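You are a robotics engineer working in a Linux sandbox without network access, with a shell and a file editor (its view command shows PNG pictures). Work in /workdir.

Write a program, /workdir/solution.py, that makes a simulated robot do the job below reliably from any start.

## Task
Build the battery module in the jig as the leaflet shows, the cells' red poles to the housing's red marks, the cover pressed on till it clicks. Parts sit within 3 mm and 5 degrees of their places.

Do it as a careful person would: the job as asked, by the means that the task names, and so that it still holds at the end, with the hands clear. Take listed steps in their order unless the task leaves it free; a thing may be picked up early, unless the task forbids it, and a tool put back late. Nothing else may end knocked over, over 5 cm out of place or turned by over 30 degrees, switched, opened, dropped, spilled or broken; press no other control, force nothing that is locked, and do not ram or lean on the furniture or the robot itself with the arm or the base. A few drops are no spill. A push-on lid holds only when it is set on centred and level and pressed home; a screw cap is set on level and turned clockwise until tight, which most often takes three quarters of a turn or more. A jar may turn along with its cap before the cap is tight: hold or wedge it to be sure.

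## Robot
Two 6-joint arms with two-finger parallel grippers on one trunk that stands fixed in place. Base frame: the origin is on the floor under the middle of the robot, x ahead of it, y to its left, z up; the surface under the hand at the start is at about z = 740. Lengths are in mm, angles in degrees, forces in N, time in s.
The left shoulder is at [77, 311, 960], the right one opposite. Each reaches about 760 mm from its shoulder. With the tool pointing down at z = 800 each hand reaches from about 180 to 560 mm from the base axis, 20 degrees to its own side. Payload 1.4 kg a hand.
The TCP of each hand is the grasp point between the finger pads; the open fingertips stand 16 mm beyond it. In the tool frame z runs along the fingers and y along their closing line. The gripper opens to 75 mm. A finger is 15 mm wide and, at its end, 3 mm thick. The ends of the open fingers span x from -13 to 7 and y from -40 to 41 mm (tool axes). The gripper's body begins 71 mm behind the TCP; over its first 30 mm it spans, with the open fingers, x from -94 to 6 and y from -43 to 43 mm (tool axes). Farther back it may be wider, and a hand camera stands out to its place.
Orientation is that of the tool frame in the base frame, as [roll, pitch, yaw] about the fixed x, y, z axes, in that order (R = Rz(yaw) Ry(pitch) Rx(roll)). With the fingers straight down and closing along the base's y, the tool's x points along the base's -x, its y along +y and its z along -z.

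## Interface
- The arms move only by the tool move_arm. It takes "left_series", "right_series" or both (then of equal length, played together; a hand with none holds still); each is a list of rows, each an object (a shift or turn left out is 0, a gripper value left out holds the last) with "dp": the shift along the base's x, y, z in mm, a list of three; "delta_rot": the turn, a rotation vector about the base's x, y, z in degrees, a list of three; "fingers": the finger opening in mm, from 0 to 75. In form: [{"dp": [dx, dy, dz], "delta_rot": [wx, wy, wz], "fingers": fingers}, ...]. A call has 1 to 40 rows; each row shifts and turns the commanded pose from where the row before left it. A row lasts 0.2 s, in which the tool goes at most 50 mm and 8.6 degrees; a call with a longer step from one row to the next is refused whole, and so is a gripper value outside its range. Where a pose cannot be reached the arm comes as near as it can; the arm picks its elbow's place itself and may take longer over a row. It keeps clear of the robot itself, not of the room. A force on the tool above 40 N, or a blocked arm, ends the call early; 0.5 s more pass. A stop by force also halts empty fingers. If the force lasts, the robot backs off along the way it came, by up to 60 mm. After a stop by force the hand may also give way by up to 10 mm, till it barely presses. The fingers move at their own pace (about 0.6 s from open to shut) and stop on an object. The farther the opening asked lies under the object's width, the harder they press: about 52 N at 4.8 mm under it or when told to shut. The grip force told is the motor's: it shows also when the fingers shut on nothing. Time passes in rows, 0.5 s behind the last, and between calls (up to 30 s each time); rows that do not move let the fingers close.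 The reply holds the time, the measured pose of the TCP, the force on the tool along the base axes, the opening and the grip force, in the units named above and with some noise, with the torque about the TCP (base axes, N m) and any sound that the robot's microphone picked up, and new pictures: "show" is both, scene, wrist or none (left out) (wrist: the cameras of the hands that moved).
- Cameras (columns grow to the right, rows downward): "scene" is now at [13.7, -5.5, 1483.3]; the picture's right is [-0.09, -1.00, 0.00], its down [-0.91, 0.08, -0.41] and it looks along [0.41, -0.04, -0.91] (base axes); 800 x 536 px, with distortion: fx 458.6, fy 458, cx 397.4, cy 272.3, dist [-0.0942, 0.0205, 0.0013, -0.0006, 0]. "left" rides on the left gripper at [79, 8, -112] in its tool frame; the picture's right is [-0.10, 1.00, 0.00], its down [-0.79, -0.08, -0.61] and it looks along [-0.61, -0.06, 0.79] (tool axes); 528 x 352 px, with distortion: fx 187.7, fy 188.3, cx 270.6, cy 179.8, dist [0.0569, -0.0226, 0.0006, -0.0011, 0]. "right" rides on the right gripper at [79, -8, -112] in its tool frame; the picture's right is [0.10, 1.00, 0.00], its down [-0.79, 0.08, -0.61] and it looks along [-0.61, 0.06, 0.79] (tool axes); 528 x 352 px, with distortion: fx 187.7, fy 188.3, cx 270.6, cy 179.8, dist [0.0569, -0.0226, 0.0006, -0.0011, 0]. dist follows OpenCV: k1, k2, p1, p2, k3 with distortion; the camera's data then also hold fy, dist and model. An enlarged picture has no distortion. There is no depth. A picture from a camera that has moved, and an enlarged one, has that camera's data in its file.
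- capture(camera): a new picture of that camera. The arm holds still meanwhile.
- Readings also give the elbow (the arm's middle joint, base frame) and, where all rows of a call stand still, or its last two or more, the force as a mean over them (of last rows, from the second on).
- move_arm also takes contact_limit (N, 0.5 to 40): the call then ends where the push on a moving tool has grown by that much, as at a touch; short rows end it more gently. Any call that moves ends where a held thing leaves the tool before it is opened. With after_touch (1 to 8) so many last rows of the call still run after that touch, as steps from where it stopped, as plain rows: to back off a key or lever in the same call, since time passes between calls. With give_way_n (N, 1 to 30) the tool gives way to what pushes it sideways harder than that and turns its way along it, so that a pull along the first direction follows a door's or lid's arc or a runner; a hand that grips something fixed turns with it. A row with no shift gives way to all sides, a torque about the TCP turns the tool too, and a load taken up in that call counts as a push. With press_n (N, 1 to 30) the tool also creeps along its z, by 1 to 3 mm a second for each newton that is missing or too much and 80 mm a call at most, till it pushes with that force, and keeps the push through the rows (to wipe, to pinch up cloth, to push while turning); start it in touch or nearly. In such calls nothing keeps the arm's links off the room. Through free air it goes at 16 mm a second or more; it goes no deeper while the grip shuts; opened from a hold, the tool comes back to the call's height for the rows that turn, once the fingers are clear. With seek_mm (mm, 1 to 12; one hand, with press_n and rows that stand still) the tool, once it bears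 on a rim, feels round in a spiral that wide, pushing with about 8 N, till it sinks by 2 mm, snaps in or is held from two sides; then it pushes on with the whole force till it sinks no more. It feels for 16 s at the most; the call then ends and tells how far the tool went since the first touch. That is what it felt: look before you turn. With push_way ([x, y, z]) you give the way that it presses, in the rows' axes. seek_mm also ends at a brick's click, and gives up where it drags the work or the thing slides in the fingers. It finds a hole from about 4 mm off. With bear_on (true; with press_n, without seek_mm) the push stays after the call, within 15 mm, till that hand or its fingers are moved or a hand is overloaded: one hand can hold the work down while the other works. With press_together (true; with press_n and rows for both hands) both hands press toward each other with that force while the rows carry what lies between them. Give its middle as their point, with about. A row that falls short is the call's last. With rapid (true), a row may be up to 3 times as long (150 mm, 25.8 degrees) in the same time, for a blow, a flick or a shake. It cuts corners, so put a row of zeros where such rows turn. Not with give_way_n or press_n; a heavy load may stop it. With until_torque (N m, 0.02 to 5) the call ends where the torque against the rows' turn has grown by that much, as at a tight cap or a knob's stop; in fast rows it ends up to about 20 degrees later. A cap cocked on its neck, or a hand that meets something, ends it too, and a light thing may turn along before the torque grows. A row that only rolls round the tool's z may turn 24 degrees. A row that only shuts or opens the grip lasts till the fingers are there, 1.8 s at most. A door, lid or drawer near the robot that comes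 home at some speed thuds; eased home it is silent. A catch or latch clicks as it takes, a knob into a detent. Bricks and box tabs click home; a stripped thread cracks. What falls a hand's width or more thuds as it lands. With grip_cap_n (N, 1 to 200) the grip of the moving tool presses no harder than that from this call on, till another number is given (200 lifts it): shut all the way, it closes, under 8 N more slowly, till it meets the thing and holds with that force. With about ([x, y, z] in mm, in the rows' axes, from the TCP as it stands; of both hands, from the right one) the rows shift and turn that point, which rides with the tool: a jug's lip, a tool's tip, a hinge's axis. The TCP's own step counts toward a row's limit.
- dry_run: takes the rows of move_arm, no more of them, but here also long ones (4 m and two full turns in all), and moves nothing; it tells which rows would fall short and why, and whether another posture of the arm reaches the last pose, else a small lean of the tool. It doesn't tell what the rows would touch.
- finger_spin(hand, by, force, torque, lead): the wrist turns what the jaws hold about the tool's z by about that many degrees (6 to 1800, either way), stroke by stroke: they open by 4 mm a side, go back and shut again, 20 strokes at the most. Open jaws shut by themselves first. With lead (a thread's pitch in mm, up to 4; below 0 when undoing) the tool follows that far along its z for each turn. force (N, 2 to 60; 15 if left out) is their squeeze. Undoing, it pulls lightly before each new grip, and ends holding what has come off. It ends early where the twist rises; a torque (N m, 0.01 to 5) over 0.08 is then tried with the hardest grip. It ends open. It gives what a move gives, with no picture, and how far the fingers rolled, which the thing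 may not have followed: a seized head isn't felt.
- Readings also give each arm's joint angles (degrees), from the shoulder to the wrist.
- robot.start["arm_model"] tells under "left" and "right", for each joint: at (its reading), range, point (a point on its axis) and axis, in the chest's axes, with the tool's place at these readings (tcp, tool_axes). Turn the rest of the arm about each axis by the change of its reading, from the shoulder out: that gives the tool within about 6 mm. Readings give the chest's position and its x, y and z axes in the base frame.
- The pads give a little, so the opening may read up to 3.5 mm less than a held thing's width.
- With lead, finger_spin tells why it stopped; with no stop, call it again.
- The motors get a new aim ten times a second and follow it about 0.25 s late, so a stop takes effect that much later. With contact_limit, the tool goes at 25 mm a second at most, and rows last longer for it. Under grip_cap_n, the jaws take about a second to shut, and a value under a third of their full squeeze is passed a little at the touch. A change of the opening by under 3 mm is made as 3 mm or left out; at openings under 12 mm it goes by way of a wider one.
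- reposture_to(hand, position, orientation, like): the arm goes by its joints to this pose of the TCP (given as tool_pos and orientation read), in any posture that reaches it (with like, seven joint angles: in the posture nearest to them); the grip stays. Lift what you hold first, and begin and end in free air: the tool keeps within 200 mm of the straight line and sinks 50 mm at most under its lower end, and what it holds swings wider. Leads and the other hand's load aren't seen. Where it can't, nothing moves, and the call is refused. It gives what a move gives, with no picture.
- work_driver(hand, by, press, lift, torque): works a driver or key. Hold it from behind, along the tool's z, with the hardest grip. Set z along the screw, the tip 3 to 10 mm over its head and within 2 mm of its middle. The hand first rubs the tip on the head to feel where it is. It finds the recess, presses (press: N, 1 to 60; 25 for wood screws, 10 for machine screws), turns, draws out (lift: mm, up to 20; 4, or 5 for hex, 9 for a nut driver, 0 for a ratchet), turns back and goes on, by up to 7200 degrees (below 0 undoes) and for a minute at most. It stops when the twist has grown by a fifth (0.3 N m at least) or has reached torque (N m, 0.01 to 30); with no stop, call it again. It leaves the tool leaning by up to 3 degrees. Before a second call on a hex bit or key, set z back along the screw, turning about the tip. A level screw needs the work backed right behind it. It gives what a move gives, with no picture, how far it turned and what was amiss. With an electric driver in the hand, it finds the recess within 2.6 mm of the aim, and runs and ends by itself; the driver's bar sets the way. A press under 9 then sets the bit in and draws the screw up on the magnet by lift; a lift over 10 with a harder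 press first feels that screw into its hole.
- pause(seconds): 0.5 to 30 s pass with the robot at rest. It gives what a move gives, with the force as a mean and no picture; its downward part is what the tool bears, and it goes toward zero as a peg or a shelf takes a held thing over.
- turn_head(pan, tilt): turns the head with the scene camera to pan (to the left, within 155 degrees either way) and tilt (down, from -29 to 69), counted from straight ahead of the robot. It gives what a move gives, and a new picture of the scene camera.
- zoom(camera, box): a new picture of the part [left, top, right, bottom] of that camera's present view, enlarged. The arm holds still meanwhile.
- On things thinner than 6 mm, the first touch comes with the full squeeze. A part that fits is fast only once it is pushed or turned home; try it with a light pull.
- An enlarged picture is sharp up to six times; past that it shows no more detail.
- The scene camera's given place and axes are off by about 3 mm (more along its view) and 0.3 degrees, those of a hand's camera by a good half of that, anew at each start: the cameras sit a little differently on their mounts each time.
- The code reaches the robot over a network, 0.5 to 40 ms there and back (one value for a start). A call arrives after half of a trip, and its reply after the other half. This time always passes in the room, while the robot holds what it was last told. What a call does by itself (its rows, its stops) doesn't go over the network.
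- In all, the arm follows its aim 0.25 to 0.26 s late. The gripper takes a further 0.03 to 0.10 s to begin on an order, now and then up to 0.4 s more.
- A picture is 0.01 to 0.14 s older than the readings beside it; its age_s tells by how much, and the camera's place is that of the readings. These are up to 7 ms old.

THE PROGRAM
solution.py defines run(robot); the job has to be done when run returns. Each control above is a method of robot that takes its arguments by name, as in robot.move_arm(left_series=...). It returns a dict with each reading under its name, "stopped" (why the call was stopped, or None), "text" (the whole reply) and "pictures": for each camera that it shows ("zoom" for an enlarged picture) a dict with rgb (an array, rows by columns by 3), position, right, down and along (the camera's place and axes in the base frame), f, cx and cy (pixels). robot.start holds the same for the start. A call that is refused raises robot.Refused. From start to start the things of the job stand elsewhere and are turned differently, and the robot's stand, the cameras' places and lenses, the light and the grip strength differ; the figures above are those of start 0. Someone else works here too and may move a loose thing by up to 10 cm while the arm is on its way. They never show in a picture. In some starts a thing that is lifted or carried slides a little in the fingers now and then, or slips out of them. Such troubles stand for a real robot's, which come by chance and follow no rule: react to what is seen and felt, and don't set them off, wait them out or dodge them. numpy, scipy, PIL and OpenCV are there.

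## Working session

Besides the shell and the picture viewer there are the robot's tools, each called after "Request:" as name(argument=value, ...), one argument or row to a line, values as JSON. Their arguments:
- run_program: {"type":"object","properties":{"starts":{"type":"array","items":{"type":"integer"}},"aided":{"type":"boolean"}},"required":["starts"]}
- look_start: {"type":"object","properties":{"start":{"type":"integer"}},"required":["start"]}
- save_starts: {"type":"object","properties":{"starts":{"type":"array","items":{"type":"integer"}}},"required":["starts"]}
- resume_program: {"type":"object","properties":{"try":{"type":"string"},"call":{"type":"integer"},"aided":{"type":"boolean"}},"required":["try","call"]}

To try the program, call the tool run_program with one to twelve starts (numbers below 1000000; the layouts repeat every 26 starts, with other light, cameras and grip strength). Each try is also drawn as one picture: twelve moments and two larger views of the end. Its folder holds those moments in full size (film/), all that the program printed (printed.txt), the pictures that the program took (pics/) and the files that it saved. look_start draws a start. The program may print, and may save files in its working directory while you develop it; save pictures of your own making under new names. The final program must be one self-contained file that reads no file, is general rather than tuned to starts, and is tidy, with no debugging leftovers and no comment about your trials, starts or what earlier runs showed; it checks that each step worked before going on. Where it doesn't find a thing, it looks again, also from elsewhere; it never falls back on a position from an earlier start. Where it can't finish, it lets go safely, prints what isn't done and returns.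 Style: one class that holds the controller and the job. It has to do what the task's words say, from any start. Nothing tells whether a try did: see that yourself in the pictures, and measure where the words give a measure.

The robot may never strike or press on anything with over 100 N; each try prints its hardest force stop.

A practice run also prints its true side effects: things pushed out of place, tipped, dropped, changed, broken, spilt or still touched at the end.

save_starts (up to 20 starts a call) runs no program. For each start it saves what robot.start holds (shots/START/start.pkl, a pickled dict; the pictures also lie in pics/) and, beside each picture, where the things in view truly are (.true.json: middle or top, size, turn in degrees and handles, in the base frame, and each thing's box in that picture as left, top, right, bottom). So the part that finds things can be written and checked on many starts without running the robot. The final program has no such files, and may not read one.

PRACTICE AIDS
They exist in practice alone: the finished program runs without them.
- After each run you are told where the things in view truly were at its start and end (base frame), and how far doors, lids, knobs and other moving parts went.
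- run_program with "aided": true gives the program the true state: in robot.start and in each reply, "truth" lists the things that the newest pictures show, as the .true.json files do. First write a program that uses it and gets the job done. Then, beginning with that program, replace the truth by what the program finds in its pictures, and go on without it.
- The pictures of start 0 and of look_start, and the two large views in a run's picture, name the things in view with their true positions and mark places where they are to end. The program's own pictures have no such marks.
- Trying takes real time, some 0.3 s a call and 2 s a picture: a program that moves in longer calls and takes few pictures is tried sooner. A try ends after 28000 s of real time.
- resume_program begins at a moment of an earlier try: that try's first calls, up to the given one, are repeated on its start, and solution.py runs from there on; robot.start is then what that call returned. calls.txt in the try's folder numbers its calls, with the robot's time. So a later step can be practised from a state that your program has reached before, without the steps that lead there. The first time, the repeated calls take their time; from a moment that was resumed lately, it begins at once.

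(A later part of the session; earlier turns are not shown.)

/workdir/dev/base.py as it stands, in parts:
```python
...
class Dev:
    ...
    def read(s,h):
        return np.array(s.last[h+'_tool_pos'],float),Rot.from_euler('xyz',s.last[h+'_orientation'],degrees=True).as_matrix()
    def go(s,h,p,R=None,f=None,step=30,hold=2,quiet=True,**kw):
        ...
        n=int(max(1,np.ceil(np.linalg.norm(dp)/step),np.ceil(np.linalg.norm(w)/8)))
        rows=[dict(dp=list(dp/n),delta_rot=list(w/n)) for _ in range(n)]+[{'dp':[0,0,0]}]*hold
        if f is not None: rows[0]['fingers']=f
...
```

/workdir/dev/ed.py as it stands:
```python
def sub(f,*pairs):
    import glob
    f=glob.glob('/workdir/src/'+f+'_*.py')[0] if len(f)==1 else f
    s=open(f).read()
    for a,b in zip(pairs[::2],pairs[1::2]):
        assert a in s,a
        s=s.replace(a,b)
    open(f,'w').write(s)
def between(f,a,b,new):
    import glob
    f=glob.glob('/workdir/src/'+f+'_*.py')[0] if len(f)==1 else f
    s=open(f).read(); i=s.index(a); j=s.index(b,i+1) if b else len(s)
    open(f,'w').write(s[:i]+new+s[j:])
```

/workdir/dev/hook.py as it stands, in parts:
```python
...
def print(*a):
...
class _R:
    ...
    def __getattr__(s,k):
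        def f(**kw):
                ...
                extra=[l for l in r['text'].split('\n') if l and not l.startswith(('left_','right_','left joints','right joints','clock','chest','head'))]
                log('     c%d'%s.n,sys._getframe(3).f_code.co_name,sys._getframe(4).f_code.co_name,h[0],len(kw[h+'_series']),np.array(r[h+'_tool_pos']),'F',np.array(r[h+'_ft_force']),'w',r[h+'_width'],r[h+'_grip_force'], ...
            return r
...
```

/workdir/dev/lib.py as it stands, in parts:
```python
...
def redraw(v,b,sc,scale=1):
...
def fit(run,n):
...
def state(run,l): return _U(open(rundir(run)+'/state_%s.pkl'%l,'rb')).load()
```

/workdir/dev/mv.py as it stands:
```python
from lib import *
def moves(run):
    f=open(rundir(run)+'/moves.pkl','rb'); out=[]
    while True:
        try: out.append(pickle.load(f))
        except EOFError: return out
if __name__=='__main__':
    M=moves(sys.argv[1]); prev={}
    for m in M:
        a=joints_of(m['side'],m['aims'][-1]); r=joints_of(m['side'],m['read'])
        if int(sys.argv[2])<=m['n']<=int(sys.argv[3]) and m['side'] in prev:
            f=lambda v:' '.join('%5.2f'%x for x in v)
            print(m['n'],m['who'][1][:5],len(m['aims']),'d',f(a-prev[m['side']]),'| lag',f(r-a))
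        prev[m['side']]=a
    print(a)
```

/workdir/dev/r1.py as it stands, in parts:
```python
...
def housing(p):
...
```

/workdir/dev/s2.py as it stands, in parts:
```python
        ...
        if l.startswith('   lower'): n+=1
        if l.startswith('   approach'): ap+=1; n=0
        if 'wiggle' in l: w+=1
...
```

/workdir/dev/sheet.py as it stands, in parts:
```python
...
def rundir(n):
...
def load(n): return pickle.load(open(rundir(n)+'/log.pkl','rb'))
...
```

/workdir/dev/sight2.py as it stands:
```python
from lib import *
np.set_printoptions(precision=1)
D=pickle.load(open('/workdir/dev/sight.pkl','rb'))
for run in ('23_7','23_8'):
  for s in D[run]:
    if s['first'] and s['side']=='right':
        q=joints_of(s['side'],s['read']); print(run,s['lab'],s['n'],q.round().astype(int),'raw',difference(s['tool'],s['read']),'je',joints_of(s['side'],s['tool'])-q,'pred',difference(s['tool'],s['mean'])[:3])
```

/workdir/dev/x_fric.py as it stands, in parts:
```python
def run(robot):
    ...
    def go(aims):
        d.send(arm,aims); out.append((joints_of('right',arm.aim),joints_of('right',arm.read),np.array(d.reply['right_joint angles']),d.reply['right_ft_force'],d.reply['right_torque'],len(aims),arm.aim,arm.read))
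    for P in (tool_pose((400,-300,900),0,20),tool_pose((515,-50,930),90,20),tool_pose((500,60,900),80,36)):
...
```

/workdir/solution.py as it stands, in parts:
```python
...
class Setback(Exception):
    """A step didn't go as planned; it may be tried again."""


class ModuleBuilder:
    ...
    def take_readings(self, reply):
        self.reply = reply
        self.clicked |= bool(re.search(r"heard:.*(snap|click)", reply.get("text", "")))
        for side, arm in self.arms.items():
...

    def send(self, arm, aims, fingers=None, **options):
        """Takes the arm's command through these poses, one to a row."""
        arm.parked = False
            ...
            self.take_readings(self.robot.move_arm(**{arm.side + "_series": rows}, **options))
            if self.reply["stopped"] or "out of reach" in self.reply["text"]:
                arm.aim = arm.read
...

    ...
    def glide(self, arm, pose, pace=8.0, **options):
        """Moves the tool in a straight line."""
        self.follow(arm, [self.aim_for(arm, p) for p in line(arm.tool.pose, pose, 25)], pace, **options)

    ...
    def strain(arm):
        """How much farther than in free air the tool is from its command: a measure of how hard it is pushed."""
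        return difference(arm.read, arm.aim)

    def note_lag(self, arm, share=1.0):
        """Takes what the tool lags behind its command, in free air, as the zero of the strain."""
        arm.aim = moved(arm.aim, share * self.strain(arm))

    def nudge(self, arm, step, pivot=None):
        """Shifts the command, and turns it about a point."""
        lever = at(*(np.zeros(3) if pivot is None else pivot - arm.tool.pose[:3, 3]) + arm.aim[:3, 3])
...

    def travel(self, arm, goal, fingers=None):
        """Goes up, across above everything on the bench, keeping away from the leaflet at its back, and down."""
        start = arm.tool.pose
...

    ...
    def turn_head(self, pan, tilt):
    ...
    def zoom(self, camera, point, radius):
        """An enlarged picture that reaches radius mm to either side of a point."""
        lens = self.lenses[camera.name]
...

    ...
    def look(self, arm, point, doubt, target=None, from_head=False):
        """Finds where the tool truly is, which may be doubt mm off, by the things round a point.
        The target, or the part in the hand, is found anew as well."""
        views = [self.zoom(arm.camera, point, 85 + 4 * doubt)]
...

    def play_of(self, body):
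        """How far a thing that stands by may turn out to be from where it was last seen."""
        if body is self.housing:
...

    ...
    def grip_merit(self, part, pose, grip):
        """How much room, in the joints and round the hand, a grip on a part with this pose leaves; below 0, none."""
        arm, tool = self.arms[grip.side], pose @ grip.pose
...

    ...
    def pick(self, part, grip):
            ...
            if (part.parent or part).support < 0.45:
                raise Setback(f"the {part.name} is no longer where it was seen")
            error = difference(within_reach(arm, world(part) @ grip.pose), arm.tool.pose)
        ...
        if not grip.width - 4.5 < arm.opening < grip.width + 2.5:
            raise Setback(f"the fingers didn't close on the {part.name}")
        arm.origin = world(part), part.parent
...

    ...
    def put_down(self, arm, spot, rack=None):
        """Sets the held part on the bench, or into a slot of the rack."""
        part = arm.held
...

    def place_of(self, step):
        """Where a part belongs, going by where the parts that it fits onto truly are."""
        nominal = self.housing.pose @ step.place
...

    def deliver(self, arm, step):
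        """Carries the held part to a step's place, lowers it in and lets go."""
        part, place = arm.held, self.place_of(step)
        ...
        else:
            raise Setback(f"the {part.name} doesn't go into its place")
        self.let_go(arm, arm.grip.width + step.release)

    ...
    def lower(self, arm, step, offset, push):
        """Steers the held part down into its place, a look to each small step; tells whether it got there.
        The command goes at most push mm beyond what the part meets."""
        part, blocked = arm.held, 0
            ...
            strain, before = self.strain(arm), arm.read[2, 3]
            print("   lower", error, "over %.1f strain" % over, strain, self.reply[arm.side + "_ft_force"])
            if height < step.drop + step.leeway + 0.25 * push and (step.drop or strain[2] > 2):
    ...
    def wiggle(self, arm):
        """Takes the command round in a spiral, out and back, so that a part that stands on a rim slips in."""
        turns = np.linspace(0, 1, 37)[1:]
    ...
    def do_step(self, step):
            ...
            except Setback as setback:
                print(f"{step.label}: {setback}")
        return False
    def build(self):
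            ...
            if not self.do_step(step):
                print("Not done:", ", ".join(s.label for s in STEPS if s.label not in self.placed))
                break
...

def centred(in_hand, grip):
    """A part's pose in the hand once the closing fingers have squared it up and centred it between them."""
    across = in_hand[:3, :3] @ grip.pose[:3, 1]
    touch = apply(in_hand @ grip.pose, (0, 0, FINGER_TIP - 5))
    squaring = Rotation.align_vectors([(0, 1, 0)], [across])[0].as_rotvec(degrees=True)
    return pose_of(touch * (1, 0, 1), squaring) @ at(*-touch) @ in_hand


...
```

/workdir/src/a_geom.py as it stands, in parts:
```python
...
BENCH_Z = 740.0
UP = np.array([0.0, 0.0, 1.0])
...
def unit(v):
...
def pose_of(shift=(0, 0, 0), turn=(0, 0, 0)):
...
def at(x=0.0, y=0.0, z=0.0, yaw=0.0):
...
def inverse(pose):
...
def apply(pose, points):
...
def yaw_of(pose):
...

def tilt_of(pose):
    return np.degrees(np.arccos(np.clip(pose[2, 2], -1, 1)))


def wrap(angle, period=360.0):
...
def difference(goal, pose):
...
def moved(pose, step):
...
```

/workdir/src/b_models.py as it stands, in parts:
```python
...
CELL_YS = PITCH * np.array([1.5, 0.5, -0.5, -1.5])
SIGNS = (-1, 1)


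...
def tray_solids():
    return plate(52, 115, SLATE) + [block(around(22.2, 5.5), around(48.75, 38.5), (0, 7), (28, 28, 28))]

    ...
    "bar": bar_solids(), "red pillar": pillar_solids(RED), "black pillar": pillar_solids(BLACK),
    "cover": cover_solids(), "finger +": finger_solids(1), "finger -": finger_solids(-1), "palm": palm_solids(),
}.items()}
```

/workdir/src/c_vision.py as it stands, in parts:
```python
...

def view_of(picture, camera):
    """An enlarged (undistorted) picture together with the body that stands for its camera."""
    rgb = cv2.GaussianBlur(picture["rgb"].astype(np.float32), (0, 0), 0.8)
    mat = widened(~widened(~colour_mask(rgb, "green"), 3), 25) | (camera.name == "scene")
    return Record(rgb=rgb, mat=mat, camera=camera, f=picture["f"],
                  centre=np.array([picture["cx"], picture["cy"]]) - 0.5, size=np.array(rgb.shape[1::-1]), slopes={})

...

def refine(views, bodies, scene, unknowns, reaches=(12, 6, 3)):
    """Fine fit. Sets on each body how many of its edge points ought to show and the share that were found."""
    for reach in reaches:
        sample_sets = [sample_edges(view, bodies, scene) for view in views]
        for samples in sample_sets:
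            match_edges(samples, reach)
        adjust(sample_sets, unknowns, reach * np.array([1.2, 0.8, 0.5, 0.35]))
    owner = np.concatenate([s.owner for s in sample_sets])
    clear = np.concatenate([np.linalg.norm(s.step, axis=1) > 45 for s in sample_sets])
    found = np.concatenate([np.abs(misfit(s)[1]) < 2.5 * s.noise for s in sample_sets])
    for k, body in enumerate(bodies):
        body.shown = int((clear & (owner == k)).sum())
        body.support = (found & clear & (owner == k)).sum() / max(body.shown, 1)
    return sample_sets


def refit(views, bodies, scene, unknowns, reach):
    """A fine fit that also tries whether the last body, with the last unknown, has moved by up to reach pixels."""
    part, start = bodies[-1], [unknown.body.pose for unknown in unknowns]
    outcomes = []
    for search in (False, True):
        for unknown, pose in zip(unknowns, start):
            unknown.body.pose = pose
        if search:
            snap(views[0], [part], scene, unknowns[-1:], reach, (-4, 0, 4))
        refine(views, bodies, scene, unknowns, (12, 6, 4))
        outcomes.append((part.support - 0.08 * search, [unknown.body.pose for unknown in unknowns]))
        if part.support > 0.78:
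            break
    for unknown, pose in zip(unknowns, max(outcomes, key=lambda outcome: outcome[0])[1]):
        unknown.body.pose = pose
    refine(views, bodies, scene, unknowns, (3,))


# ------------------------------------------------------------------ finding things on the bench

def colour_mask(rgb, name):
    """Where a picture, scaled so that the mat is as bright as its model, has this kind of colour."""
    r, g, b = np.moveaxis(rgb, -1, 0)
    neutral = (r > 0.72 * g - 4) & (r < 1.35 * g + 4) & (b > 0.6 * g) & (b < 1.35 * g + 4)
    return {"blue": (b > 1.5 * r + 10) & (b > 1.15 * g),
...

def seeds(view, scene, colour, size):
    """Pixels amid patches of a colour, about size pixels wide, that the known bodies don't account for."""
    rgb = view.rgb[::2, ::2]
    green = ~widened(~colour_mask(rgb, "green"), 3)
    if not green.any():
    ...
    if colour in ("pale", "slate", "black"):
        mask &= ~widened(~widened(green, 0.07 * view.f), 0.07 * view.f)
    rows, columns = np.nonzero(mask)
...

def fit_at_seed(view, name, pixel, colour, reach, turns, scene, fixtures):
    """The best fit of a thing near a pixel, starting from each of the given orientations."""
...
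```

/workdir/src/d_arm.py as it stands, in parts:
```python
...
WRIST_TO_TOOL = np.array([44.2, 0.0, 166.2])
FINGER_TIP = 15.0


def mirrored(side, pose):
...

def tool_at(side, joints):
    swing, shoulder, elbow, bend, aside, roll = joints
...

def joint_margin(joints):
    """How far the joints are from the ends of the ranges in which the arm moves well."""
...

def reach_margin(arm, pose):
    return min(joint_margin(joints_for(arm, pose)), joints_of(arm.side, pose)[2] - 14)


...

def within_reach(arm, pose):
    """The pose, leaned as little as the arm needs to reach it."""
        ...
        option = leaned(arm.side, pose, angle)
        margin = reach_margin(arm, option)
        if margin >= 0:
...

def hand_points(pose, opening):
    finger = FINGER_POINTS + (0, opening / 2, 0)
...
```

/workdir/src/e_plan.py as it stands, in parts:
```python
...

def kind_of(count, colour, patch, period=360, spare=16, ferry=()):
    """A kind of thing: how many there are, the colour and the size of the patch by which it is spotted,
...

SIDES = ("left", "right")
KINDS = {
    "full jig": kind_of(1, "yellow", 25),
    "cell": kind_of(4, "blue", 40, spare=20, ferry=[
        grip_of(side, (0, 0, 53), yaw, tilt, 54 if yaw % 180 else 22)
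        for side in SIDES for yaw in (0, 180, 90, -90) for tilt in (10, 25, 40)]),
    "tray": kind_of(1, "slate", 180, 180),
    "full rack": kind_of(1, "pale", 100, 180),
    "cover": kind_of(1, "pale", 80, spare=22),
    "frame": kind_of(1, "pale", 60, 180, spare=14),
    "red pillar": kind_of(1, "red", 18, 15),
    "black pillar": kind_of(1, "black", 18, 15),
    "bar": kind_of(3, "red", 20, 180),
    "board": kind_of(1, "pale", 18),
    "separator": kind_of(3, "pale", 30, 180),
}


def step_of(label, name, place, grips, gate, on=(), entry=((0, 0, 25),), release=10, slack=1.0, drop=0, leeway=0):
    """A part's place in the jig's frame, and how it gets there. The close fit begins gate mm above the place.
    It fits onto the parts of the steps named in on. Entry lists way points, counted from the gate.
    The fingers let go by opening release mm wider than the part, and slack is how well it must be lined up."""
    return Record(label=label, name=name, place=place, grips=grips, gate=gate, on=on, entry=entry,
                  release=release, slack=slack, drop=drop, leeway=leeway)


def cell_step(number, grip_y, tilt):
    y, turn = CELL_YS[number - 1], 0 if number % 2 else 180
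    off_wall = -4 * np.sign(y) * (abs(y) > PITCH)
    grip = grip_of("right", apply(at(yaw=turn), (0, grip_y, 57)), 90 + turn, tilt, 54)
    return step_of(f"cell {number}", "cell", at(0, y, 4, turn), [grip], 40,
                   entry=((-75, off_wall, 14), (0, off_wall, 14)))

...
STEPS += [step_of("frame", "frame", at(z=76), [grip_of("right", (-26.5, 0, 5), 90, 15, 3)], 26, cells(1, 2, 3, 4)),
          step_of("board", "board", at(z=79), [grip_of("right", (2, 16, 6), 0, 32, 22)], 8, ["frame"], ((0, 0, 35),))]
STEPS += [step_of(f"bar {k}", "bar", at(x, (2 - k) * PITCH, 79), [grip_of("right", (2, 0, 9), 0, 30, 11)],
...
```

```bash
cd /workdir && sed -i '1a from lib import _U' dev/sight.py && python dev/sight.py && python dev/sight2.py | sed -E 's/ +/ /g' | head -16
```

```text
23_7 cell 1 17 [ 38 35 72 58 33 -62] raw [-9.7 4.7 2.9 1.2 -0.6 -4.8] je [ 1.4 -4.1 6.6 -7.6 -1.4 7.2] pred [-9.7 4.7 2.9]
23_7 cell 1 23 [ 28 39 64 65 33 -63] raw [-8.5 3.3 3. 1.2 -0.7 -4.3] je [ 0.8 -4.4 7.1 -7.2 -0.6 6.1] pred [-1.8 -2.8 3.1]
23_7 cell 4 104 [39 27 81 76 -8 96] raw [-3. 11. -0.8 3.1 -4.2 -5.7] je [ 1.7 -3.7 5.5 -6. 0. 7.5] pred [-2.8 8.6 -2.4]
23_7 cell 4 109 [ 30 46 49 85 10 -65] raw [-7.9 6.1 -0.8 1.4 -2.7 -5.6] je [ 1.1 -4.7 8.1 -7.6 -0.5 6.7] pred [2.7 6. 3.2]
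23_7 cell 2 157 [ 42 38 63 89 -24 95] raw [-3.9 12.2 -3.6 3.9 -5.2 -5.4] je [ 1.7 -3.5 6. -5.9 0.4 7.7] pred [-0.7 1.1 2.7]
23_7 cell 2 162 [ 30 43 55 75 22 -62] raw [-8.4 5.2 0.6 1.4 -1.8 -5.2] je [ 1.1 -4.9 8.4 -8.3 -0.8 6.6] pred [2.5 1.5 1.2]
23_7 cell 3 196 [ 44 29 78 64 14 -50] raw [-11.4 9.7 0.7 2. -1.9 -5.6] je [ 2.2 -3.3 5.1 -6.3 -1.4 7.8] pred [-6.1 -2.4 -3.1]
23_7 cell 3 202 [ 29 43 54 79 17 -65] raw [-8.6 5.6 0.7 1.3 -2.1 -5.3] je [ 1.1 -4.8 8.1 -7.7 -0.7 6.7] pred [4.1 2.3 2.7]
23_7 frame 316 [ 6 70 20 75 12 -61] raw [-11.5 10.7 17.6 1.8 -10.7 -10.4] je [ 1.9 -19.8 36.9 -30. -3.9 11.8] pred [ 1.6 -7.8 21.2]
23_7 frame 336 [ 7 74 18 73 15 -64] raw [ 1.5 1. 24.7 2.1 -7. -5.3] je [ 0.1 -13.9 23.7 -18.4 -0.6 5.7] pred [19.5 -1.4 12.7]
23_8 cell 1 18 [ 42 27 87 33 16 -22] raw [ 5.1 2.4 2.4 0.2 -3.4 1.6] je [ 0.4 -0.6 1.2 -2.6 -1.1 -2.3] pred [5.1 2.4 2.4]
23_8 cell 1 24 [ 29 36 69 59 31 -52] raw [ 5.9 3.1 1.1 0.5 -3.5 2.1] je [ 0.3 -0.7 1.1 -2.4 -0.7 -2.4] pred [0.1 0.8 2.7]
23_8 cell 4 60 [35 32 72 78 -8 95] raw [ 1.6 4. 0.1 0.7 -1.9 2.5] je [ 0.5 -1. 1.4 -2.7 -0.5 -1.9] pred [0.1 4.2 3.1]
23_8 cell 4 65 [ 30 42 56 80 9 -55] raw [ 6.6 4.3 0.1 0.4 -2.2 2.6] je [ 0.4 -0.3 0.4 -1.8 -0.6 -2.3] pred [0.9 1.8 1.2]
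23_8 cell 2 134 [ 36 20 91 60 -22 65] raw [ 1.6 2.9 0.8 0.2 -1.6 2.4] je [ 0.5 -1. 1.5 -2.7 -0.5 -2.1] pred [-1.4 0.1 1.3]
23_8 cell 2 139 [ 29 38 64 67 23 -53] raw [ 5.8 4. -0.1 0.5 -3.4 2.4] je [ 0.5 -0.9 1.6 -3. -0.8 -2.3] pred [-1.9 -0.1 -0.9]
```

```bash
cd /workdir && cat > dev/t1.py <<'E'
from mv import *
np.set_printoptions(precision=1)
for m in moves('23_7'):
    if m['n']>=940 and m['side']=='right': print(m['n'],m['who'][1],m['q'],joints_of('right',m['read']),'aim',joints_of('right',m['aims'][-1]),'minelbow %.0f'%min(joints_of('right',a)[2] for a in m['aims']))
D=pickle.load(open('/workdir/dev/sight.pkl','rb'))
for s in D['23_7']:
    if s['n']>315: print(s['n'],difference(s['tool'],s['read']),difference(s['mean'],s['read']))
st=state('23_7','frame'); print([(b.name,world(b)[:3,3]) for b in st['things'] if b.name in('housing','frame','cover')])
E
python dev/t1.py | sed -E 's/ +/ /g'
```

```text
941 travel [6.0, 70.0, 0.0, 33.9, 61.7, 77.9, -60.7] [ 6. 70.1 20. 75.5 12.1 -60.7] aim [ 6. 69.8 21.9 73.4 12.9 -60.6] minelbow 19
944 nudge [5.9, 82.0, 0.0, 23.9, 63.5, 74.7, -65.9] [ 5.9 82.4 9.4 77.8 15.3 -65.9] aim [ 5.9 79.2 13.8 75.5 15.2 -66. ] minelbow 14
946 nudge [6.7, 80.1, 0.0, 26.1, 60.6, 75.7, -66.1] [ 6.7 80.4 11.7 74.7 14.3 -66.1] aim [ 7. 80.3 13.1 74.8 15. -65. ] minelbow 13
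948 free_hands [6.7, 81.4, 0.0, 23.5, 60.9, 76.3, -66.1] [ 6.8 81.3 9.8 74.6 13.7 -66. ] aim [ 7. 80.3 13.1 74.8 15. -65. ] minelbow 13
949 glide [6.8, 72.6, 0.0, 34.2, 52.2, 76.3, -66.8] [ 6.8 72.6 20.3 66. 13.7 -66.7] aim [ 6.8 71.6 21.5 68.9 13.8 -66.1] minelbow 14
950 travel [-42.9, 3.7, 0.0, 111.6, 65.7, 82.1, -39.3] [-42.9 3.7 97.9 79.5 7.9 -39.3] aim [-43.1 4.3 96.1 81.4 8. -39.6] minelbow 18
961 travel [6.8, 75.0, 0.0, 28.4, 61.2, 75.1, -64.0] [ 6.8 75. 14.7 74.8 14.9 -63.9] aim [ 6.7 73.6 19.6 71.2 15.6 -64. ] minelbow 17
962 free_hands [6.8, 75.3, 0.0, 28.2, 61.6, 75.1, -64.0] [ 6.8 75.5 14.1 75.5 15. -64. ] aim [ 6.8 75. 14.7 74.8 14.9 -63.9] minelbow 15
963 glide [6.7, 69.6, 0.0, 32.5, 62.2, 75.1, -64.0] [ 6.7 69.7 18.4 76.2 15. -64. ] aim [ 6.8 68.6 18.9 75.4 14.9 -63.9] minelbow 17
964 travel [-44.1, 5.2, 0.0, 110.0, 67.4, 82.1, -39.9] [-44.1 5.2 96.2 81.2 7.9 -39.9] aim [-43.1 4.3 96.1 81.4 8. -39.6] minelbow 16
976 travel [7.0, 73.7, 0.0, 32.3, 58.9, 74.9, -63.9] [ 7. 73.8 18.3 72.7 15.1 -64. ] aim [ 6.7 73.6 19.4 71.3 15.5 -64. ] minelbow 17
979 nudge [7.4, 77.4, 0.0, 31.2, 59.2, 75.4, -60.8] [ 7.4 77.5 17.1 73.1 14.5 -60.8] aim [ 7.5 77.1 18.9 71.8 13.8 -59.8] minelbow 19
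981 free_hands [7.3, 76.3, 0.0, 33.5, 57.5, 75.8, -60.7] [ 7.3 76.2 20. 71. 14.2 -60.7] aim [ 7.5 77.1 18.9 71.8 13.8 -59.8] minelbow 19
982 glide [7.2, 72.6, 0.0, 33.1, 61.1, 75.7, -60.8] [ 7.2 72.6 19.5 74.8 14.3 -60.8] aim [ 7.2 72.5 17.5 76.5 14. -60.8] minelbow 18
983 travel [-43.1, 3.5, 0.0, 112.3, 65.5, 82.0, -39.1] [-43.1 3.5 98.5 79.2 8. -39.1] aim [-43. 3.7 97.4 80.4 7.8 -39. ] minelbow 18
316 [-11.5 10.7 17.6 1.8 -10.7 -10.4] [-13.1 18.4 -3.6 1.6 -2. -5.4]
317 [-8.7 5.2 17.6 1.8 -7.1 -9.1] [-3.1 10.2 18.5 0.7 -9.4 -9.8]
318 [-14. 2.6 13.4 1.2 -8.6 -8.8] [-10.7 4.8 19.2 2.4 -7.4 -9.2]
336 [ 1.5 1. 24.7 2.1 -7. -5.3] [-17.9 2.4 12. 1.5 -8.4 -8.7]
337 [ 1.7 1.3 22.3 0.8 -8.1 -4.9] [ 2.6 1.4 24.5 1.9 -7.2 -5.6]
[('housing', array([513.1, -51.3, 747.8])), ('cover', array([ 638.7, -370.1, 739.7])), ('frame', array([ 633.6, -233.4, 739.9]))]
```

```bash
cd /workdir && cat > dev/t1.py <<'E'
from mv import *
np.set_printoptions(precision=1)
D=pickle.load(open('/workdir/dev/sight.pkl','rb'))
for run in D:
  for s in D[run]:
    e=difference(s['tool'],s['mean'])
    if s['first'] and np.linalg.norm(e[:3])>11:
        q=joints_of(s['side'],s['read']); print(run,s['lab'],s['n'],s['side'][0],q.round().astype(int),'raw',difference(s['tool'],s['read']),'pred',e)
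print()
for s in D['23_7']:
    if s['n'] in(203,210,218,219,220,221,222,223) and s['side']=='right': print(s['n'],difference(s['tool'],s['read']))
for q,e in state('23_7','frame')['arms']['right'].sightings: print(q.round(),e)
E
python dev/t1.py | sed -E 's/ +/ /g'
```

```text
22_1 cell 1 17 r [ 40 21 95 29 10 -13] raw [ 2.9 -12.2 -7.2 -1.8 2.1 -1.2] pred [ 2.9 -12.2 -7.2 -1.8 2.1 -1.2]
22_2 cell 1 35 r [ 44 14 105 26 9 -12] raw [-0.1 9.6 5.8 1.4 -3.1 -1.1] pred [-0.1 9.6 5.8 1.4 -3.1 -1.1]
23_1 cell 1 18 r [ 39 22 95 29 10 -13] raw [ 2.4 -12.3 -7.2 -1.7 2. -1.2] pred [ 2.4 -12.3 -7.2 -1.7 2. -1.2]
23_10 cover 426 r [ 38 22 91 9 -34 23] raw [-1.7 1.1 1.8 -6.5 -0.1 3.3] pred [ 6.4 8. 4.2 -3.1 1.2 0.4]
23_11 cell 1 18 r [ 39 47 54 47 17 -24] raw [ -4.3 -16.7 -7.7 -2.4 2.3 -3.1] pred [ -4.3 -16.7 -7.7 -2.4 2.3 -3.1]
23_3 cell 1 68 r [ 43 19 109 19 11 -13] raw [ 20.3 6.8 -24.9 5.2 -5.6 7.6] pred [ 28.6 1.1 -26.7 5.8 -2.8 7.6]
23_3 cell 1 89 r [ 46 9 105 37 6 -6] raw [ 24.3 6. -31.9 3.7 -3.7 5. ] pred [ 10.6 -3.7 -15. 0.4 0.7 0.2]
23_4 cell 1 17 r [ 51 39 68 39 14 -19] raw [-1.5 -7.6 -9.3 -3. 1.5 -0.5] pred [-1.5 -7.6 -9.3 -3. 1.5 -0.5]
23_4 cell 4 42 l [20 46 49 74 -2 14] raw [-5.9 9.6 -3.8 0.5 3. 1.5] pred [-5.9 9.6 -3.8 0.5 3. 1.5]
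23_5 cell 1 19 l [ 34 40 59 78 -10 74] raw [ 3.7 9.6 -4. 1.9 3.9 -0.4] pred [ 3.7 9.6 -4. 1.9 3.9 -0.4]
23_7 cell 1 17 r [ 38 35 72 58 33 -62] raw [-9.7 4.7 2.9 1.2 -0.6 -4.8] pred [-9.7 4.7 2.9 1.2 -0.6 -4.8]
23_7 cell 2 141 l [17 25 81 67 -2 11] raw [ 1.3 -5.5 -1.2 -0.9 -3.9 -0.4] pred [ 8.7 -4.7 6.5 0.2 -0.3 0. ]
23_7 frame 316 r [ 6 70 20 75 12 -61] raw [-11.5 10.7 17.6 1.8 -10.7 -10.4] pred [ 1.6 -7.8 21.2 -0.1 -8.6 -5.1]
23_7 frame 336 r [ 7 74 18 73 15 -64] raw [ 1.5 1. 24.7 2.1 -7. -5.3] pred [19.5 -1.4 12.7 0.4 1.4 3.4]
23_9 cell 1 18 r [ 44 39 67 40 13 -18] raw [ 6.3 -14. -11.6 -3.1 2.2 0.9] pred [ 6.3 -14. -11.6 -3.1 2.2 0.9]
23_9 cell 4 95 l [55 54 46 78 -8 84] raw [ 4.8 8.9 -8.8 3.6 0.6 -0. ] pred [ -7.4 1.2 -13.8 1.6 1.9 -0.3]

203 [-11.3 1.6 0.1 1.4 -2. -5.3]
210 [-10.9 0.8 0. 1.3 -2.2 -5.5]
218 [-12.6 -1.5 -0.9 1.1 -2. -5.6]
219 [-23.3 21.6 -12.2 0.5 -0.3 -5.4]
[ 38. 35. 72. 58. 33. -62.] [ 1.4 -4.1 6.6 -7.6 -1.4 7.2]
[ 38. 44. 67. 60. 34. -70.] [ 1.2 -3.5 6.5 -7.6 -1.3 7.1]
[ 28. 39. 64. 65. 33. -63.] [ 0.8 -4.4 7.1 -7.2 -0.6 6.1]
[ 24. 62. 35. 70. 37. -66.] [ 0.5 -6.8 13.4 -11. -1.2 5.7]
[ 25. 62. 25. 79. 37. -66.] [ 0.3 -8.9 17.6 -12.8 -0.7 6. ]
[ 38. 33. 81. 72. -11. 93.] [ 1.9 -3. 5.7 -6.4 -0.4 8.3]
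[ 30. 46. 49. 85. 10. -65.] [ 1.1 -4.7 8.1 -7.6 -0.5 6.7]
[ 26. 68. 20. 90. 9. -70.] [ 0.7 -10.9 21.2 -14.8 -0.2 6.4]
[ 26. 66. 16. 95. 9. -70.] [ 0.7 -13. 25.7 -16.7 -0.4 6.4]
[ 42. 38. 63. 89. -24. 95.] [ 1.7 -3.5 6. -5.9 0.4 7.7]
[ 41. 42. 67. 81. -26. 100.] [ 1.6 -3.9 7.6 -7.8 0.2 7.3]
[ 30. 43. 55. 75. 22. -62.] [ 1.1 -4.9 8.4 -8.3 -0.8 6.6]
[ 44. 29. 78. 64. 14. -50.] [ 2.2 -3.3 5.1 -6.3 -1.4 7.8]
[ 44. 34. 80. 57. 15. -50.] [ 1.9 -3.6 5.7 -6.6 -1.5 8.6]
[ 29. 43. 54. 79. 17. -65.] [ 1.1 -4.8 8.1 -7.7 -0.7 6.7]
[ 25. 68. 20. 87. 19. -70.] [ 0.4 -10.9 21.3 -14.7 -0.6 6.3]
[ 25. 65. 16. 91. 19. -70.] [ 3.3 -9.2 20.7 -14.8 -1. 9.2]
```

```bash
cd /workdir && cat > dev/t1.py <<'E'
from lib import *
ims=[]
for n in (219,336,337):
    vs,b,sc,u=fit('23_7',n); f=[x for x in sc if x.name.startswith('finger') and x.parent is u[0].body]
    ims.append(redraw(vs[0],b+f,sc)[::-1,::-1])
cv2.imwrite('/workdir/pics/a.png',np.hstack(ims)[...,::-1])
E
python dev/t1.py
```

```text
(no output)
```

View /workdir/pics/a.png

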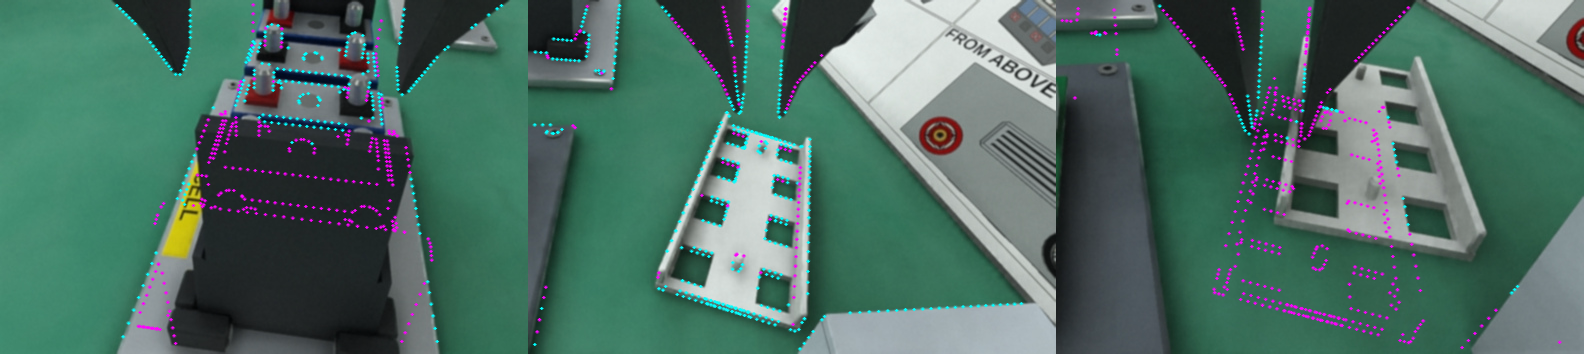

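```bash
cd /workdir && cat > dev/t1.py <<'E'
from lib import *
D={s['n']:s for s in pickle.load(open('/workdir/dev/sight.pkl','rb'))['23_7']}
ims=[]
for n in (316,317,318,336,337):
    vs,b,sc,u=fit('23_7',n)
    for x in u[1:]: x.body.pose=x.mean
    tool=u[0].body; t0=tool.pose.copy(); v=vs[0]; best=None; rng=np.random.default_rng(0)
    for k in range(25):
        tool.pose=moved(t0,rng.normal(size=6)*[8,8,12,3,3,3]); U=[loose(tool,20,8)]
        snap(v,b[-1:],sc,U,110,(-5,0,5)); refine([v],b[-1:],sc,U,(20,12,6,3))
        if best is None or b[-1].support>best[0]: best=(b[-1].support,tool.pose)
    tool.pose=best[1]; print(n,best[0],difference(tool.pose,D[n]['read']),tool.pose[:3,3]); ims.append(redraw(v,b,sc)[::-1,::-1])
cv2.imwrite('/workdir/pics/a.png',np.hstack([ims[0],ims[2],ims[4]])[...,::-1])
E
python dev/t1.py; ls runs/023_start7/film
```

```text
316 0.7424242424242424 [ 3.32 -0.26 24.28  2.29 -6.8  -5.29] [ 621.02 -244.96  831.58]
317 0.8642384105960265 [-8.33 -0.96 18.54  2.25 -6.75 -6.41] [ 608.67 -238.36  761.24]
318 0.9041095890410958 [-25.65  -0.38   1.76   1.76  -3.72  -9.31] [ 601.05 -231.98  753.46]
336 0.8842105263157894 [ 4.81 -0.4  19.86  2.69 -6.67 -5.  ] [ 630.81 -226.1   802.26]
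337 0.8870431893687708 [-12.47  -5.85   4.84   1.94  -3.23  -4.94] [ 602.03 -229.35  757.54]
00_0s.png
01_23s.png
02_61s.png
03_94s.png
04_128s.png
05_170s.png
06_237s.png
07_301s.png
08_379s.png
09_467s.png
10_642s.png
11_743s.png
```

View /workdir/pics/a.png

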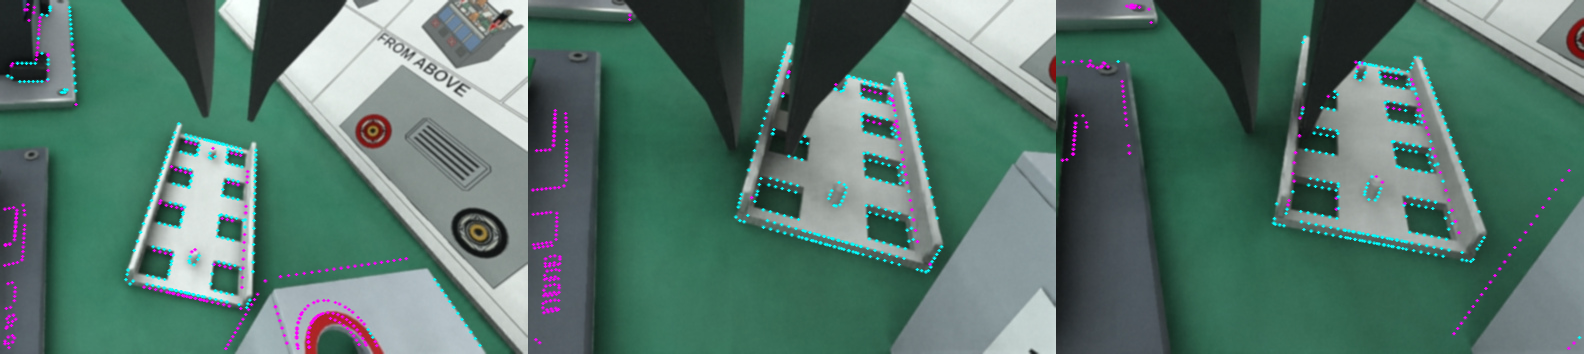

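```bash
cd /workdir && cat > dev/t1.py <<'E'
from mv import *
np.set_printoptions(precision=1)
print(open(glob.glob(rundir('23_7')+'/pics/942_*.json')[0]).read()[:600].replace('\n','').replace('  ',''))
for run in ('23_7','23_3','23_8','23_1'):
    M=moves(run); mount={}; E=[]
    for m in M:
        f=glob.glob(rundir(run)+'/pics/%03d_*.json'%(m['n']+1))
        if not f: continue
        j=json.load(open(f[0])); j=j['camera'] if isinstance(j.get('camera'),dict) else j
        c=camera_pose(j)
        if c[2,3]>1300: continue
        mount.setdefault(m['side'],inverse(m['read'])@c); d=difference(c@inverse(mount[m['side']]),m['read']); E.append(np.linalg.norm(d[:3]))
        if E[-1]>1.5 or run=='23_7' and m['n']>939: print(run,m['n'],m['who'][1],d)
    print(run,np.percentile(E,[50,90,99]))
E
python dev/t1.py | head -40
```

```text
Traceback (most recent call last):
  File "/workdir/dev/t1.py", line 3, in <module>
    print(open(glob.glob(rundir('23_7')+'/pics/942_*.json')[0]).read()[:600].replace('\n','').replace('  ',''))
               ~~~~~~~~~~~~~~~~~~~~~~~~~~~~~~~~~~~~~~~~~~~~^^^
IndexError: list index out of range
```

```bash
cd /workdir && ls runs/023_start7/pics | wc -l; ls runs/023_start7/pics | sort -n | tail -4;  ls runs/023_start7/pics | sort -n | sed -n '40,48p'; cat runs/023_start7/pics/$(ls runs/023_start7/pics | sort -n | grep json | tail -1) | tr -d ' \n'; sed -n '938,948p;975,981p' runs/023_start7/calls.txt
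```

```text
1206
1025_zoom.json
1025_zoom.png
1027_zoom.json
1027_zoom.png
020_zoom.png
021_zoom.json
021_zoom.png
022_zoom.json
022_zoom.png
027_zoom.json
027_zoom.png
028_zoom.json
028_zoom.png
{"position":[577.2,-327.3,834.0],"right":[-0.9593,0.2653,-0.0971],"down":[0.0718,0.5616,0.8243],"along":[0.2732,0.7838,-0.5577],"f":416.8,"cx":302.9,"cy":274.4,"age_s":0.039}938 679.2 s zoom
939 680.2 s move_arm
940 686.3 s move_arm
941 691.6 s move_arm
942 691.7 s zoom
943 691.8 s zoom
944 696.5 s move_arm
945 696.5 s zoom
946 698.1 s move_arm
947 698.2 s zoom
948 699.5 s move_arm
975 724.3 s zoom
976 730.6 s move_arm
977 730.6 s zoom
978 730.7 s zoom
979 734.0 s move_arm
980 734.0 s zoom
981 735.1 s move_arm
```

```bash
cd /workdir && cat > dev/t1.py <<'E'
from mv import *
np.set_printoptions(precision=1)
for run in ('23_7','23_3','23_8','23_1'):
    M=moves(run); mount={}; E=[]
    calls=[l.split() for l in open(rundir(run)+'/calls.txt') if l[0].isdigit()]
    z=[int(c[0]) for c in calls if c[3]=='zoom']; F=sorted(glob.glob(rundir(run)+'/pics/*_zoom.json'),key=lambda f:int(f.split('/')[-1].split('_')[0])); Z=dict(zip(z,F)); print(len(z),len(F))
    for m in M:
        if m['n']+1 not in Z: continue
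        c=camera_pose(json.load(open(Z[m['n']+1])))
        if c[2,3]>1300: continue
        mount.setdefault(m['side'],inverse(m['read'])@c); d=difference(c@inverse(mount[m['side']]),m['read']); E.append(np.linalg.norm(d[:3]))
        if E[-1]>2 or run=='23_7' and m['n']>939: print(run,m['n'],m['who'][1],d)
    print(run,np.percentile(E,[50,90,99]))
E
python dev/t1.py | head -40
```

```text
599 599
23_7 941 travel [ 0.7  1.1  0.7  0.  -0.1 -0.1]
23_7 944 nudge [-0.9  0.4 -0.1 -0.   0.2  0. ]
23_7 946 nudge [-0.5  0.8  0.5  0.   0.1 -0. ]
23_7 976 travel [ 0.2  0.5  0.7  0.  -0.  -0. ]
23_7 979 nudge [-0.4  0.5  0.2  0.   0.1 -0. ]
23_7 [0.6 0.9 1.5]
119 119
23_3 [0.3 0.6 0.9]
849 849
23_8 1393 glide [-2.5 -0.5  0.1 -0.1  0.5  0.3]
23_8 [0.8 1.3 1.6]
870 870
23_1 [0.5 0.8 1.1]
```

```bash
cd /workdir && cp -r src src_v1 && cat > /tmp/e1.py <<'E'
import sys; sys.path.insert(0,'/workdir/dev')
from ed import *
sub('a','''def tilt_of(pose):
    return np.degrees(np.arccos(np.clip(pose[2, 2], -1, 1)))
''','''def upright(pose):
    return pose[2, 2] > 0.9
''')
sub('b','''[block(around(22.2, 5.5), around(48.75, 38.5), (0, 7), (28, 28, 28))]''','''[block(around(22.2, 5.5), around(48.75, 38.5), (0, 7), None)]''',
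'''"palm": palm_solids(),
''','''"palm": palm_solids(),
    "link": [block(42, 42, (-40, 300), None)],
''')
sub('c','''def view_of(picture, camera):
    """An enlarged (undistorted) picture together with the body that stands for its camera."""''',
'''def view_of(picture, camera, distance):
    """An enlarged (undistorted) picture of things at some distance, with the body that stands for its camera."""''',
'''camera=camera, f=picture["f"],
''','''camera=camera, f=picture["f"], scale=picture["f"] / distance,
''')
between('c','def refine(','# ------------------------------------------------------------------ finding','''def refine(views, bodies, scene, unknowns, reaches=(12, 6, 3)):
    """Fine fit. Notes on each body, for each view, how many of its edge points ought to show and how many did."""
    for reach in reaches:
        sample_sets = [sample_edges(view, bodies, scene) for view in views]
        for samples in sample_sets:
            match_edges(samples, reach)
        adjust(sample_sets, unknowns, reach * np.array([1.2, 0.8, 0.5, 0.35]))
    counts = []
    for samples in sample_sets:
        clear = np.linalg.norm(samples.step, axis=1) > 45
        found = np.abs(misfit(samples)[1]) < 4 * samples.noise
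        counts.append([np.bincount(samples.owner[chosen], minlength=len(bodies)) for chosen in (clear, clear & found)])
    for body, count in zip(bodies, np.transpose(counts)):
        body.shown, body.found = count
    return sample_sets


def support(bodies, view=slice(None)):
    """The share of the bodies' edge points that the last fine fit found; a handful of points count for little."""
    return sum(body.found[view].sum() for body in bodies) / (4 + sum(body.shown[view].sum() for body in bodies))


def absent(bodies, least):
    """Whether a view of the last fine fit ought to show these bodies well, and shows less than this share."""
    return any(shown > 40 and support(bodies, k) < least for k, shown in enumerate(sum(body.shown for body in bodies)))


def refit(views, bodies, scene, unknowns, judged, options, reach):
    """A fine fit. Where the judged bodies then match poorly, the last unknown is searched for within reach mm
    of each of these other poses. A farther pose has to match clearly better."""
    start, sought = [unknown.body.pose for unknown in unknowns], unknowns[-1]

    def begin_at(poses, mean):
        for unknown, pose in zip(unknowns, poses):
            unknown.body.pose = pose
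        sought.mean = mean

    def outcome(score):
        return score, [unknown.body.pose for unknown in unknowns], sought.mean

    refine(views, bodies, scene, unknowns, (12, 6, 4))
    outcomes, guesses = [outcome(support(judged))], []
    if outcomes[0][0] < 0.75 and sum(body.shown[0] for body in judged) > 20:
        for option in options:
            begin_at(start[:-1] + [option], option)
            guesses.append(outcome(snap(views[0], judged, scene, [sought], reach * views[0].scale, (-4, 0, 4))))
    for _, poses, mean in sorted(guesses, key=lambda guess: -guess[0])[:3]:
        begin_at(poses, mean)
        refine(views, bodies, scene, unknowns, (20, 12, 6, 4) if reach > 10 else (12, 6, 4))
        far = np.linalg.norm(difference(sought.body.pose, start[-1])) / reach
        outcomes.append(outcome(support(judged) - min(0.2, 0.06 + 0.06 * far)))
        if support(judged) > 0.75:
            break
    begin_at(*max(outcomes, key=lambda option: option[0])[1:])
    refine(views, bodies, scene, unknowns, (3,))


''')
sub('c','''def seeds(view, scene, colour, size):
    """Pixels amid patches of a colour, about size pixels wide, that the known bodies don't account for."""
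    rgb = view.rgb[::2, ::2]
''','''def seeds(view, scene, colour, width):
    """Pixels amid patches of a colour, about width mm wide, that the known bodies don't account for."""
    rgb, size = view.rgb[::2, ::2], width * view.scale
''','~widened(~widened(green, 0.07 * view.f), 0.07 * view.f)','~widened(~widened(green, 62 * view.scale), 62 * view.scale)')
between('c','def fit_at_seed',None,'''def point_at(view, pixel, height):
    """Where the line of sight through a pixel comes down to this height."""
    camera = world(view.camera)
    ray = camera[:3, :3] @ rays_through(view, np.array([pixel]))[0]
    return camera[:3, 3] + ray * (height - camera[2, 3]) / min(ray[2], -0.1)


def fit_near(view, name, spot, turns, scene, fixtures):
    """The best fit of a thing that covers a spot in the picture, starting from each of the given orientations."""
    camera = world(view.camera)
    eye, reach = camera[:3, 3], view.scale * (8 + 0.3 * np.ptp(MODELS[name].points, axis=0).max())
    tries = []
    for turn in turns:
        body = body_of(name, MODELS[name], turn)
        body.pose = at(*spot - middle_of(body)) @ body.pose
        set_down(body, eye, BENCH_Z + 16 * bool(fixtures))
        tries.append((best_shift(sample_edges(view, [body], scene + [body]), reach)[0], body))
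    best = [body for _, body in sorted(tries, key=lambda t: -t[0])[:4 + len(turns) // 24]]
    for body in best:
        snap(view, [body], scene + [body], [loose(body, (50, 50, 0.1), (0.1, 0.1, 5))], reach, (-5, 0, 5))
        for reaches in ((16, 9), (6, 3)):
            settle(body, eye, fixtures)
            refine([view], [body], scene + [body], [resting(body, 9, 15)], reaches)
        pixels = project(view, apply(inverse(camera), corners_of(body)))
        in_view = ((pixels > 0) & (pixels < view.size)).all(1).mean()
        body.score = in_view * support([body]) * best_shift(sample_edges(view, [body], scene + [body]), 1)[0]
    return max(best, key=lambda body: body.score)


def resting(body, shift, turn, height=0.1):
    """Marks as unknown the pose of a thing that rests on something. One that has fallen over may lie askew."""
    lean = turn * (0.03 if upright(body.pose) else 0.4)
    return loose(body, (shift, shift, height), (lean, lean, turn))
''')
between('d','def tool_at','def joint_margin','''def links_at(side, joints):
    """The poses of the upper arm, the forearm, the wrist and the tool."""
    swing, shoulder, elbow, bend, aside, roll = joints
    end, links = at(*SHOULDER, swing) @ at(x=SHOULDER_OUT), []
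    for angle, length in ((shoulder, UPPER_ARM), (elbow, FOREARM), (bend, WRIST)):
        links.append(end @ pose_of(turn=(0, angle, 0)))
        end = links[-1] @ at(z=length)
    links.append(end @ pose_of(turn=(-aside, 0, 0)) @ at(yaw=roll) @ at(*WRIST_TO_TOOL))
    return [mirrored(side, link) for link in links]


def tool_at(side, joints):
    return links_at(side, joints)[-1]


''')
sub('d','''def reach_margin(arm, pose):
    return min(joint_margin(joints_for(arm, pose)), joints_of(arm.side, pose)[2] - 14)
''','''def reach_margin(arm, pose, ease=0):
    """The joints' margin at a pose; ease asks for that much more bend in the elbow, which makes for steadier steps."""
    return min(joint_margin(joints_for(arm, pose) - (0, 0, ease, 0, 0, 0)), joints_of(arm.side, pose)[2] - 14 - ease)
''','def within_reach(arm, pose):','def within_reach(arm, pose, ease=0):','reach_margin(arm, option)','reach_margin(arm, option, ease)')
between('d','def hand_points',None,'''def finger_points(opening):
    finger = FINGER_POINTS + (0, opening / 2, 0)
    return np.vstack([finger, finger * (1, -1, 1)])


def clearance(points, bodies, enough=15.0):
    """About how far these points keep from the bodies, up to enough."""
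    gap = enough
    for body in bodies:
        local, corners = apply(inverse(world(body)), points), body.model.points
        local = local[((local > corners.min(0) - gap) & (local < corners.max(0) + gap)).all(1)]
        if len(local):
            gap = min(gap, *((local @ part.planes[:, :3].T + part.planes[:, 3]).max(1).min()
                             for part in body.model.solids))
    return gap
''')
between('e','def kind_of','def step_of','''SIDES = ("left", "right")


def kind_of(count, colour, patch, period=360, spare=16, pinches=()):
    """A kind of thing: how many there are, the colour and the width of the patch by which it is spotted,
    the turn after which it looks the same, and how much wider the fingers open round it.
    A pinch is the yaw, the width and the fingertips' place of the grips that shift it or stand it up again."""
    grips = [grip_of(side, tips, yaw + flip, tilt, width) for yaw, width, tips in pinches
             for side, flip, tilt in product(SIDES, (0, 180), range(-180, 180, 15))]
    rests = [at(yaw=yaw) @ pose_of(turn=(0, angle, 0)) @ at(yaw=-yaw) for yaw, _, _ in pinches for angle in (90, -90)]
    return Record(count=count, colour=colour, patch=patch, period=period, spare=spare, grips=grips, rests=rests)


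KINDS = {
    "full jig": kind_of(1, "yellow", 25),
    "cell": kind_of(4, "blue", 40, spare=20, pinches=[(0, 22, (0, 0, 44)), (90, 54, (0, 0, 44))]),
    "tray": kind_of(1, "slate", 180, 180),
    "full rack": kind_of(1, "pale", 100, 180),
    "cover": kind_of(1, "pale", 80, spare=22, pinches=[(0, 46, (4, 0, 68))]),
    "frame": kind_of(1, "pale", 60, 180, spare=14, pinches=[(90, 56, (0, 0, 6))]),
    "bar": kind_of(3, "red", 20, 180, pinches=[(0, 11, (0, 0, 10)), (0, 41, (0, 0, 4))]),
    "red pillar": kind_of(1, "red", 18, 15, pinches=[(0, 13.6, (0, 0, 18))]),
    "black pillar": kind_of(1, "black", 18, 15, pinches=[(0, 13.6, (0, 0, 18))]),
    "board": kind_of(1, "pale", 18, pinches=[(0, 22, (0, 16, 8))]),
    "separator": kind_of(3, "pale", 40, 180, pinches=[(90, 53.6, (0, 0, 36))]),
}


''')
sub('e','''    off_wall = -4 * np.sign(y) * (abs(y) > PITCH)
''','''    aside = {1: -7, 2: -5, 3: 0, 4: 7}[number]
''','''                   entry=((-75, off_wall, 14), (0, off_wall, 14)))''','''                   entry=((-75, aside, 14), (-62, aside, 14), (-35, aside, 14), (0, 0.6 * aside, 14)))''',
'(2, 16, 6), 0, 32, 22','(2, 16, 6.5), 0, 32, 22')
E
python /tmp/e1.py && cat > src/f_job.py <<'E'
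# ------------------------------------------------------------------------------------ the job

class Setback(Exception):
    """A step didn't go as planned; it may be tried again."""


class ModuleBuilder:
    PARK = tool_pose((240, -470, 920), -10, 10)
    LOOKOUT = tool_pose((500, -230, 910), 25, 10)
    HEAD_TILT = 52
    CLEAR_Z = BENCH_Z + 135
    ATTEMPTS = 6
    TRIES = ((0, 0, 5), (0, 0, 6), (0.8, 0.6, 7), (-0.8, -0.6, 8), (0.8, -0.6, 9), (-0.8, 0.6, 10), (0, 0, 18))
    SPOTS = ((-150, 0), (-150, 45), (-150, -45), (-190, 20), (-190, -40), (-150, -95), (-200, 80), (-200, -100))

    def __init__(self, robot):
        self.robot = robot
        self.reply = robot.start
        self.lenses = dict(robot.start["pictures"])
        self.things = []
        self.fixtures = {}
        self.placed = {}
        self.housing = None
        self.clicked = False
        self.arms = {side: self.new_arm(side) for side in SIDES}
        self.take_readings(robot.start)
        for arm in self.arms.values():
            arm.aim = arm.read
            arm.camera.pose = inverse(arm.read) @ camera_pose(self.lenses[arm.side])

    @staticmethod
    def new_arm(side):
        tool = body_of("tool")
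        hand = [body_of(name, MODELS[name], parent=tool) for name in ("finger +", "finger -", "palm")]
        return Record(side=side, tool=tool, hand=hand, links=[body_of("link", MODELS["link"]) for _ in range(2)],
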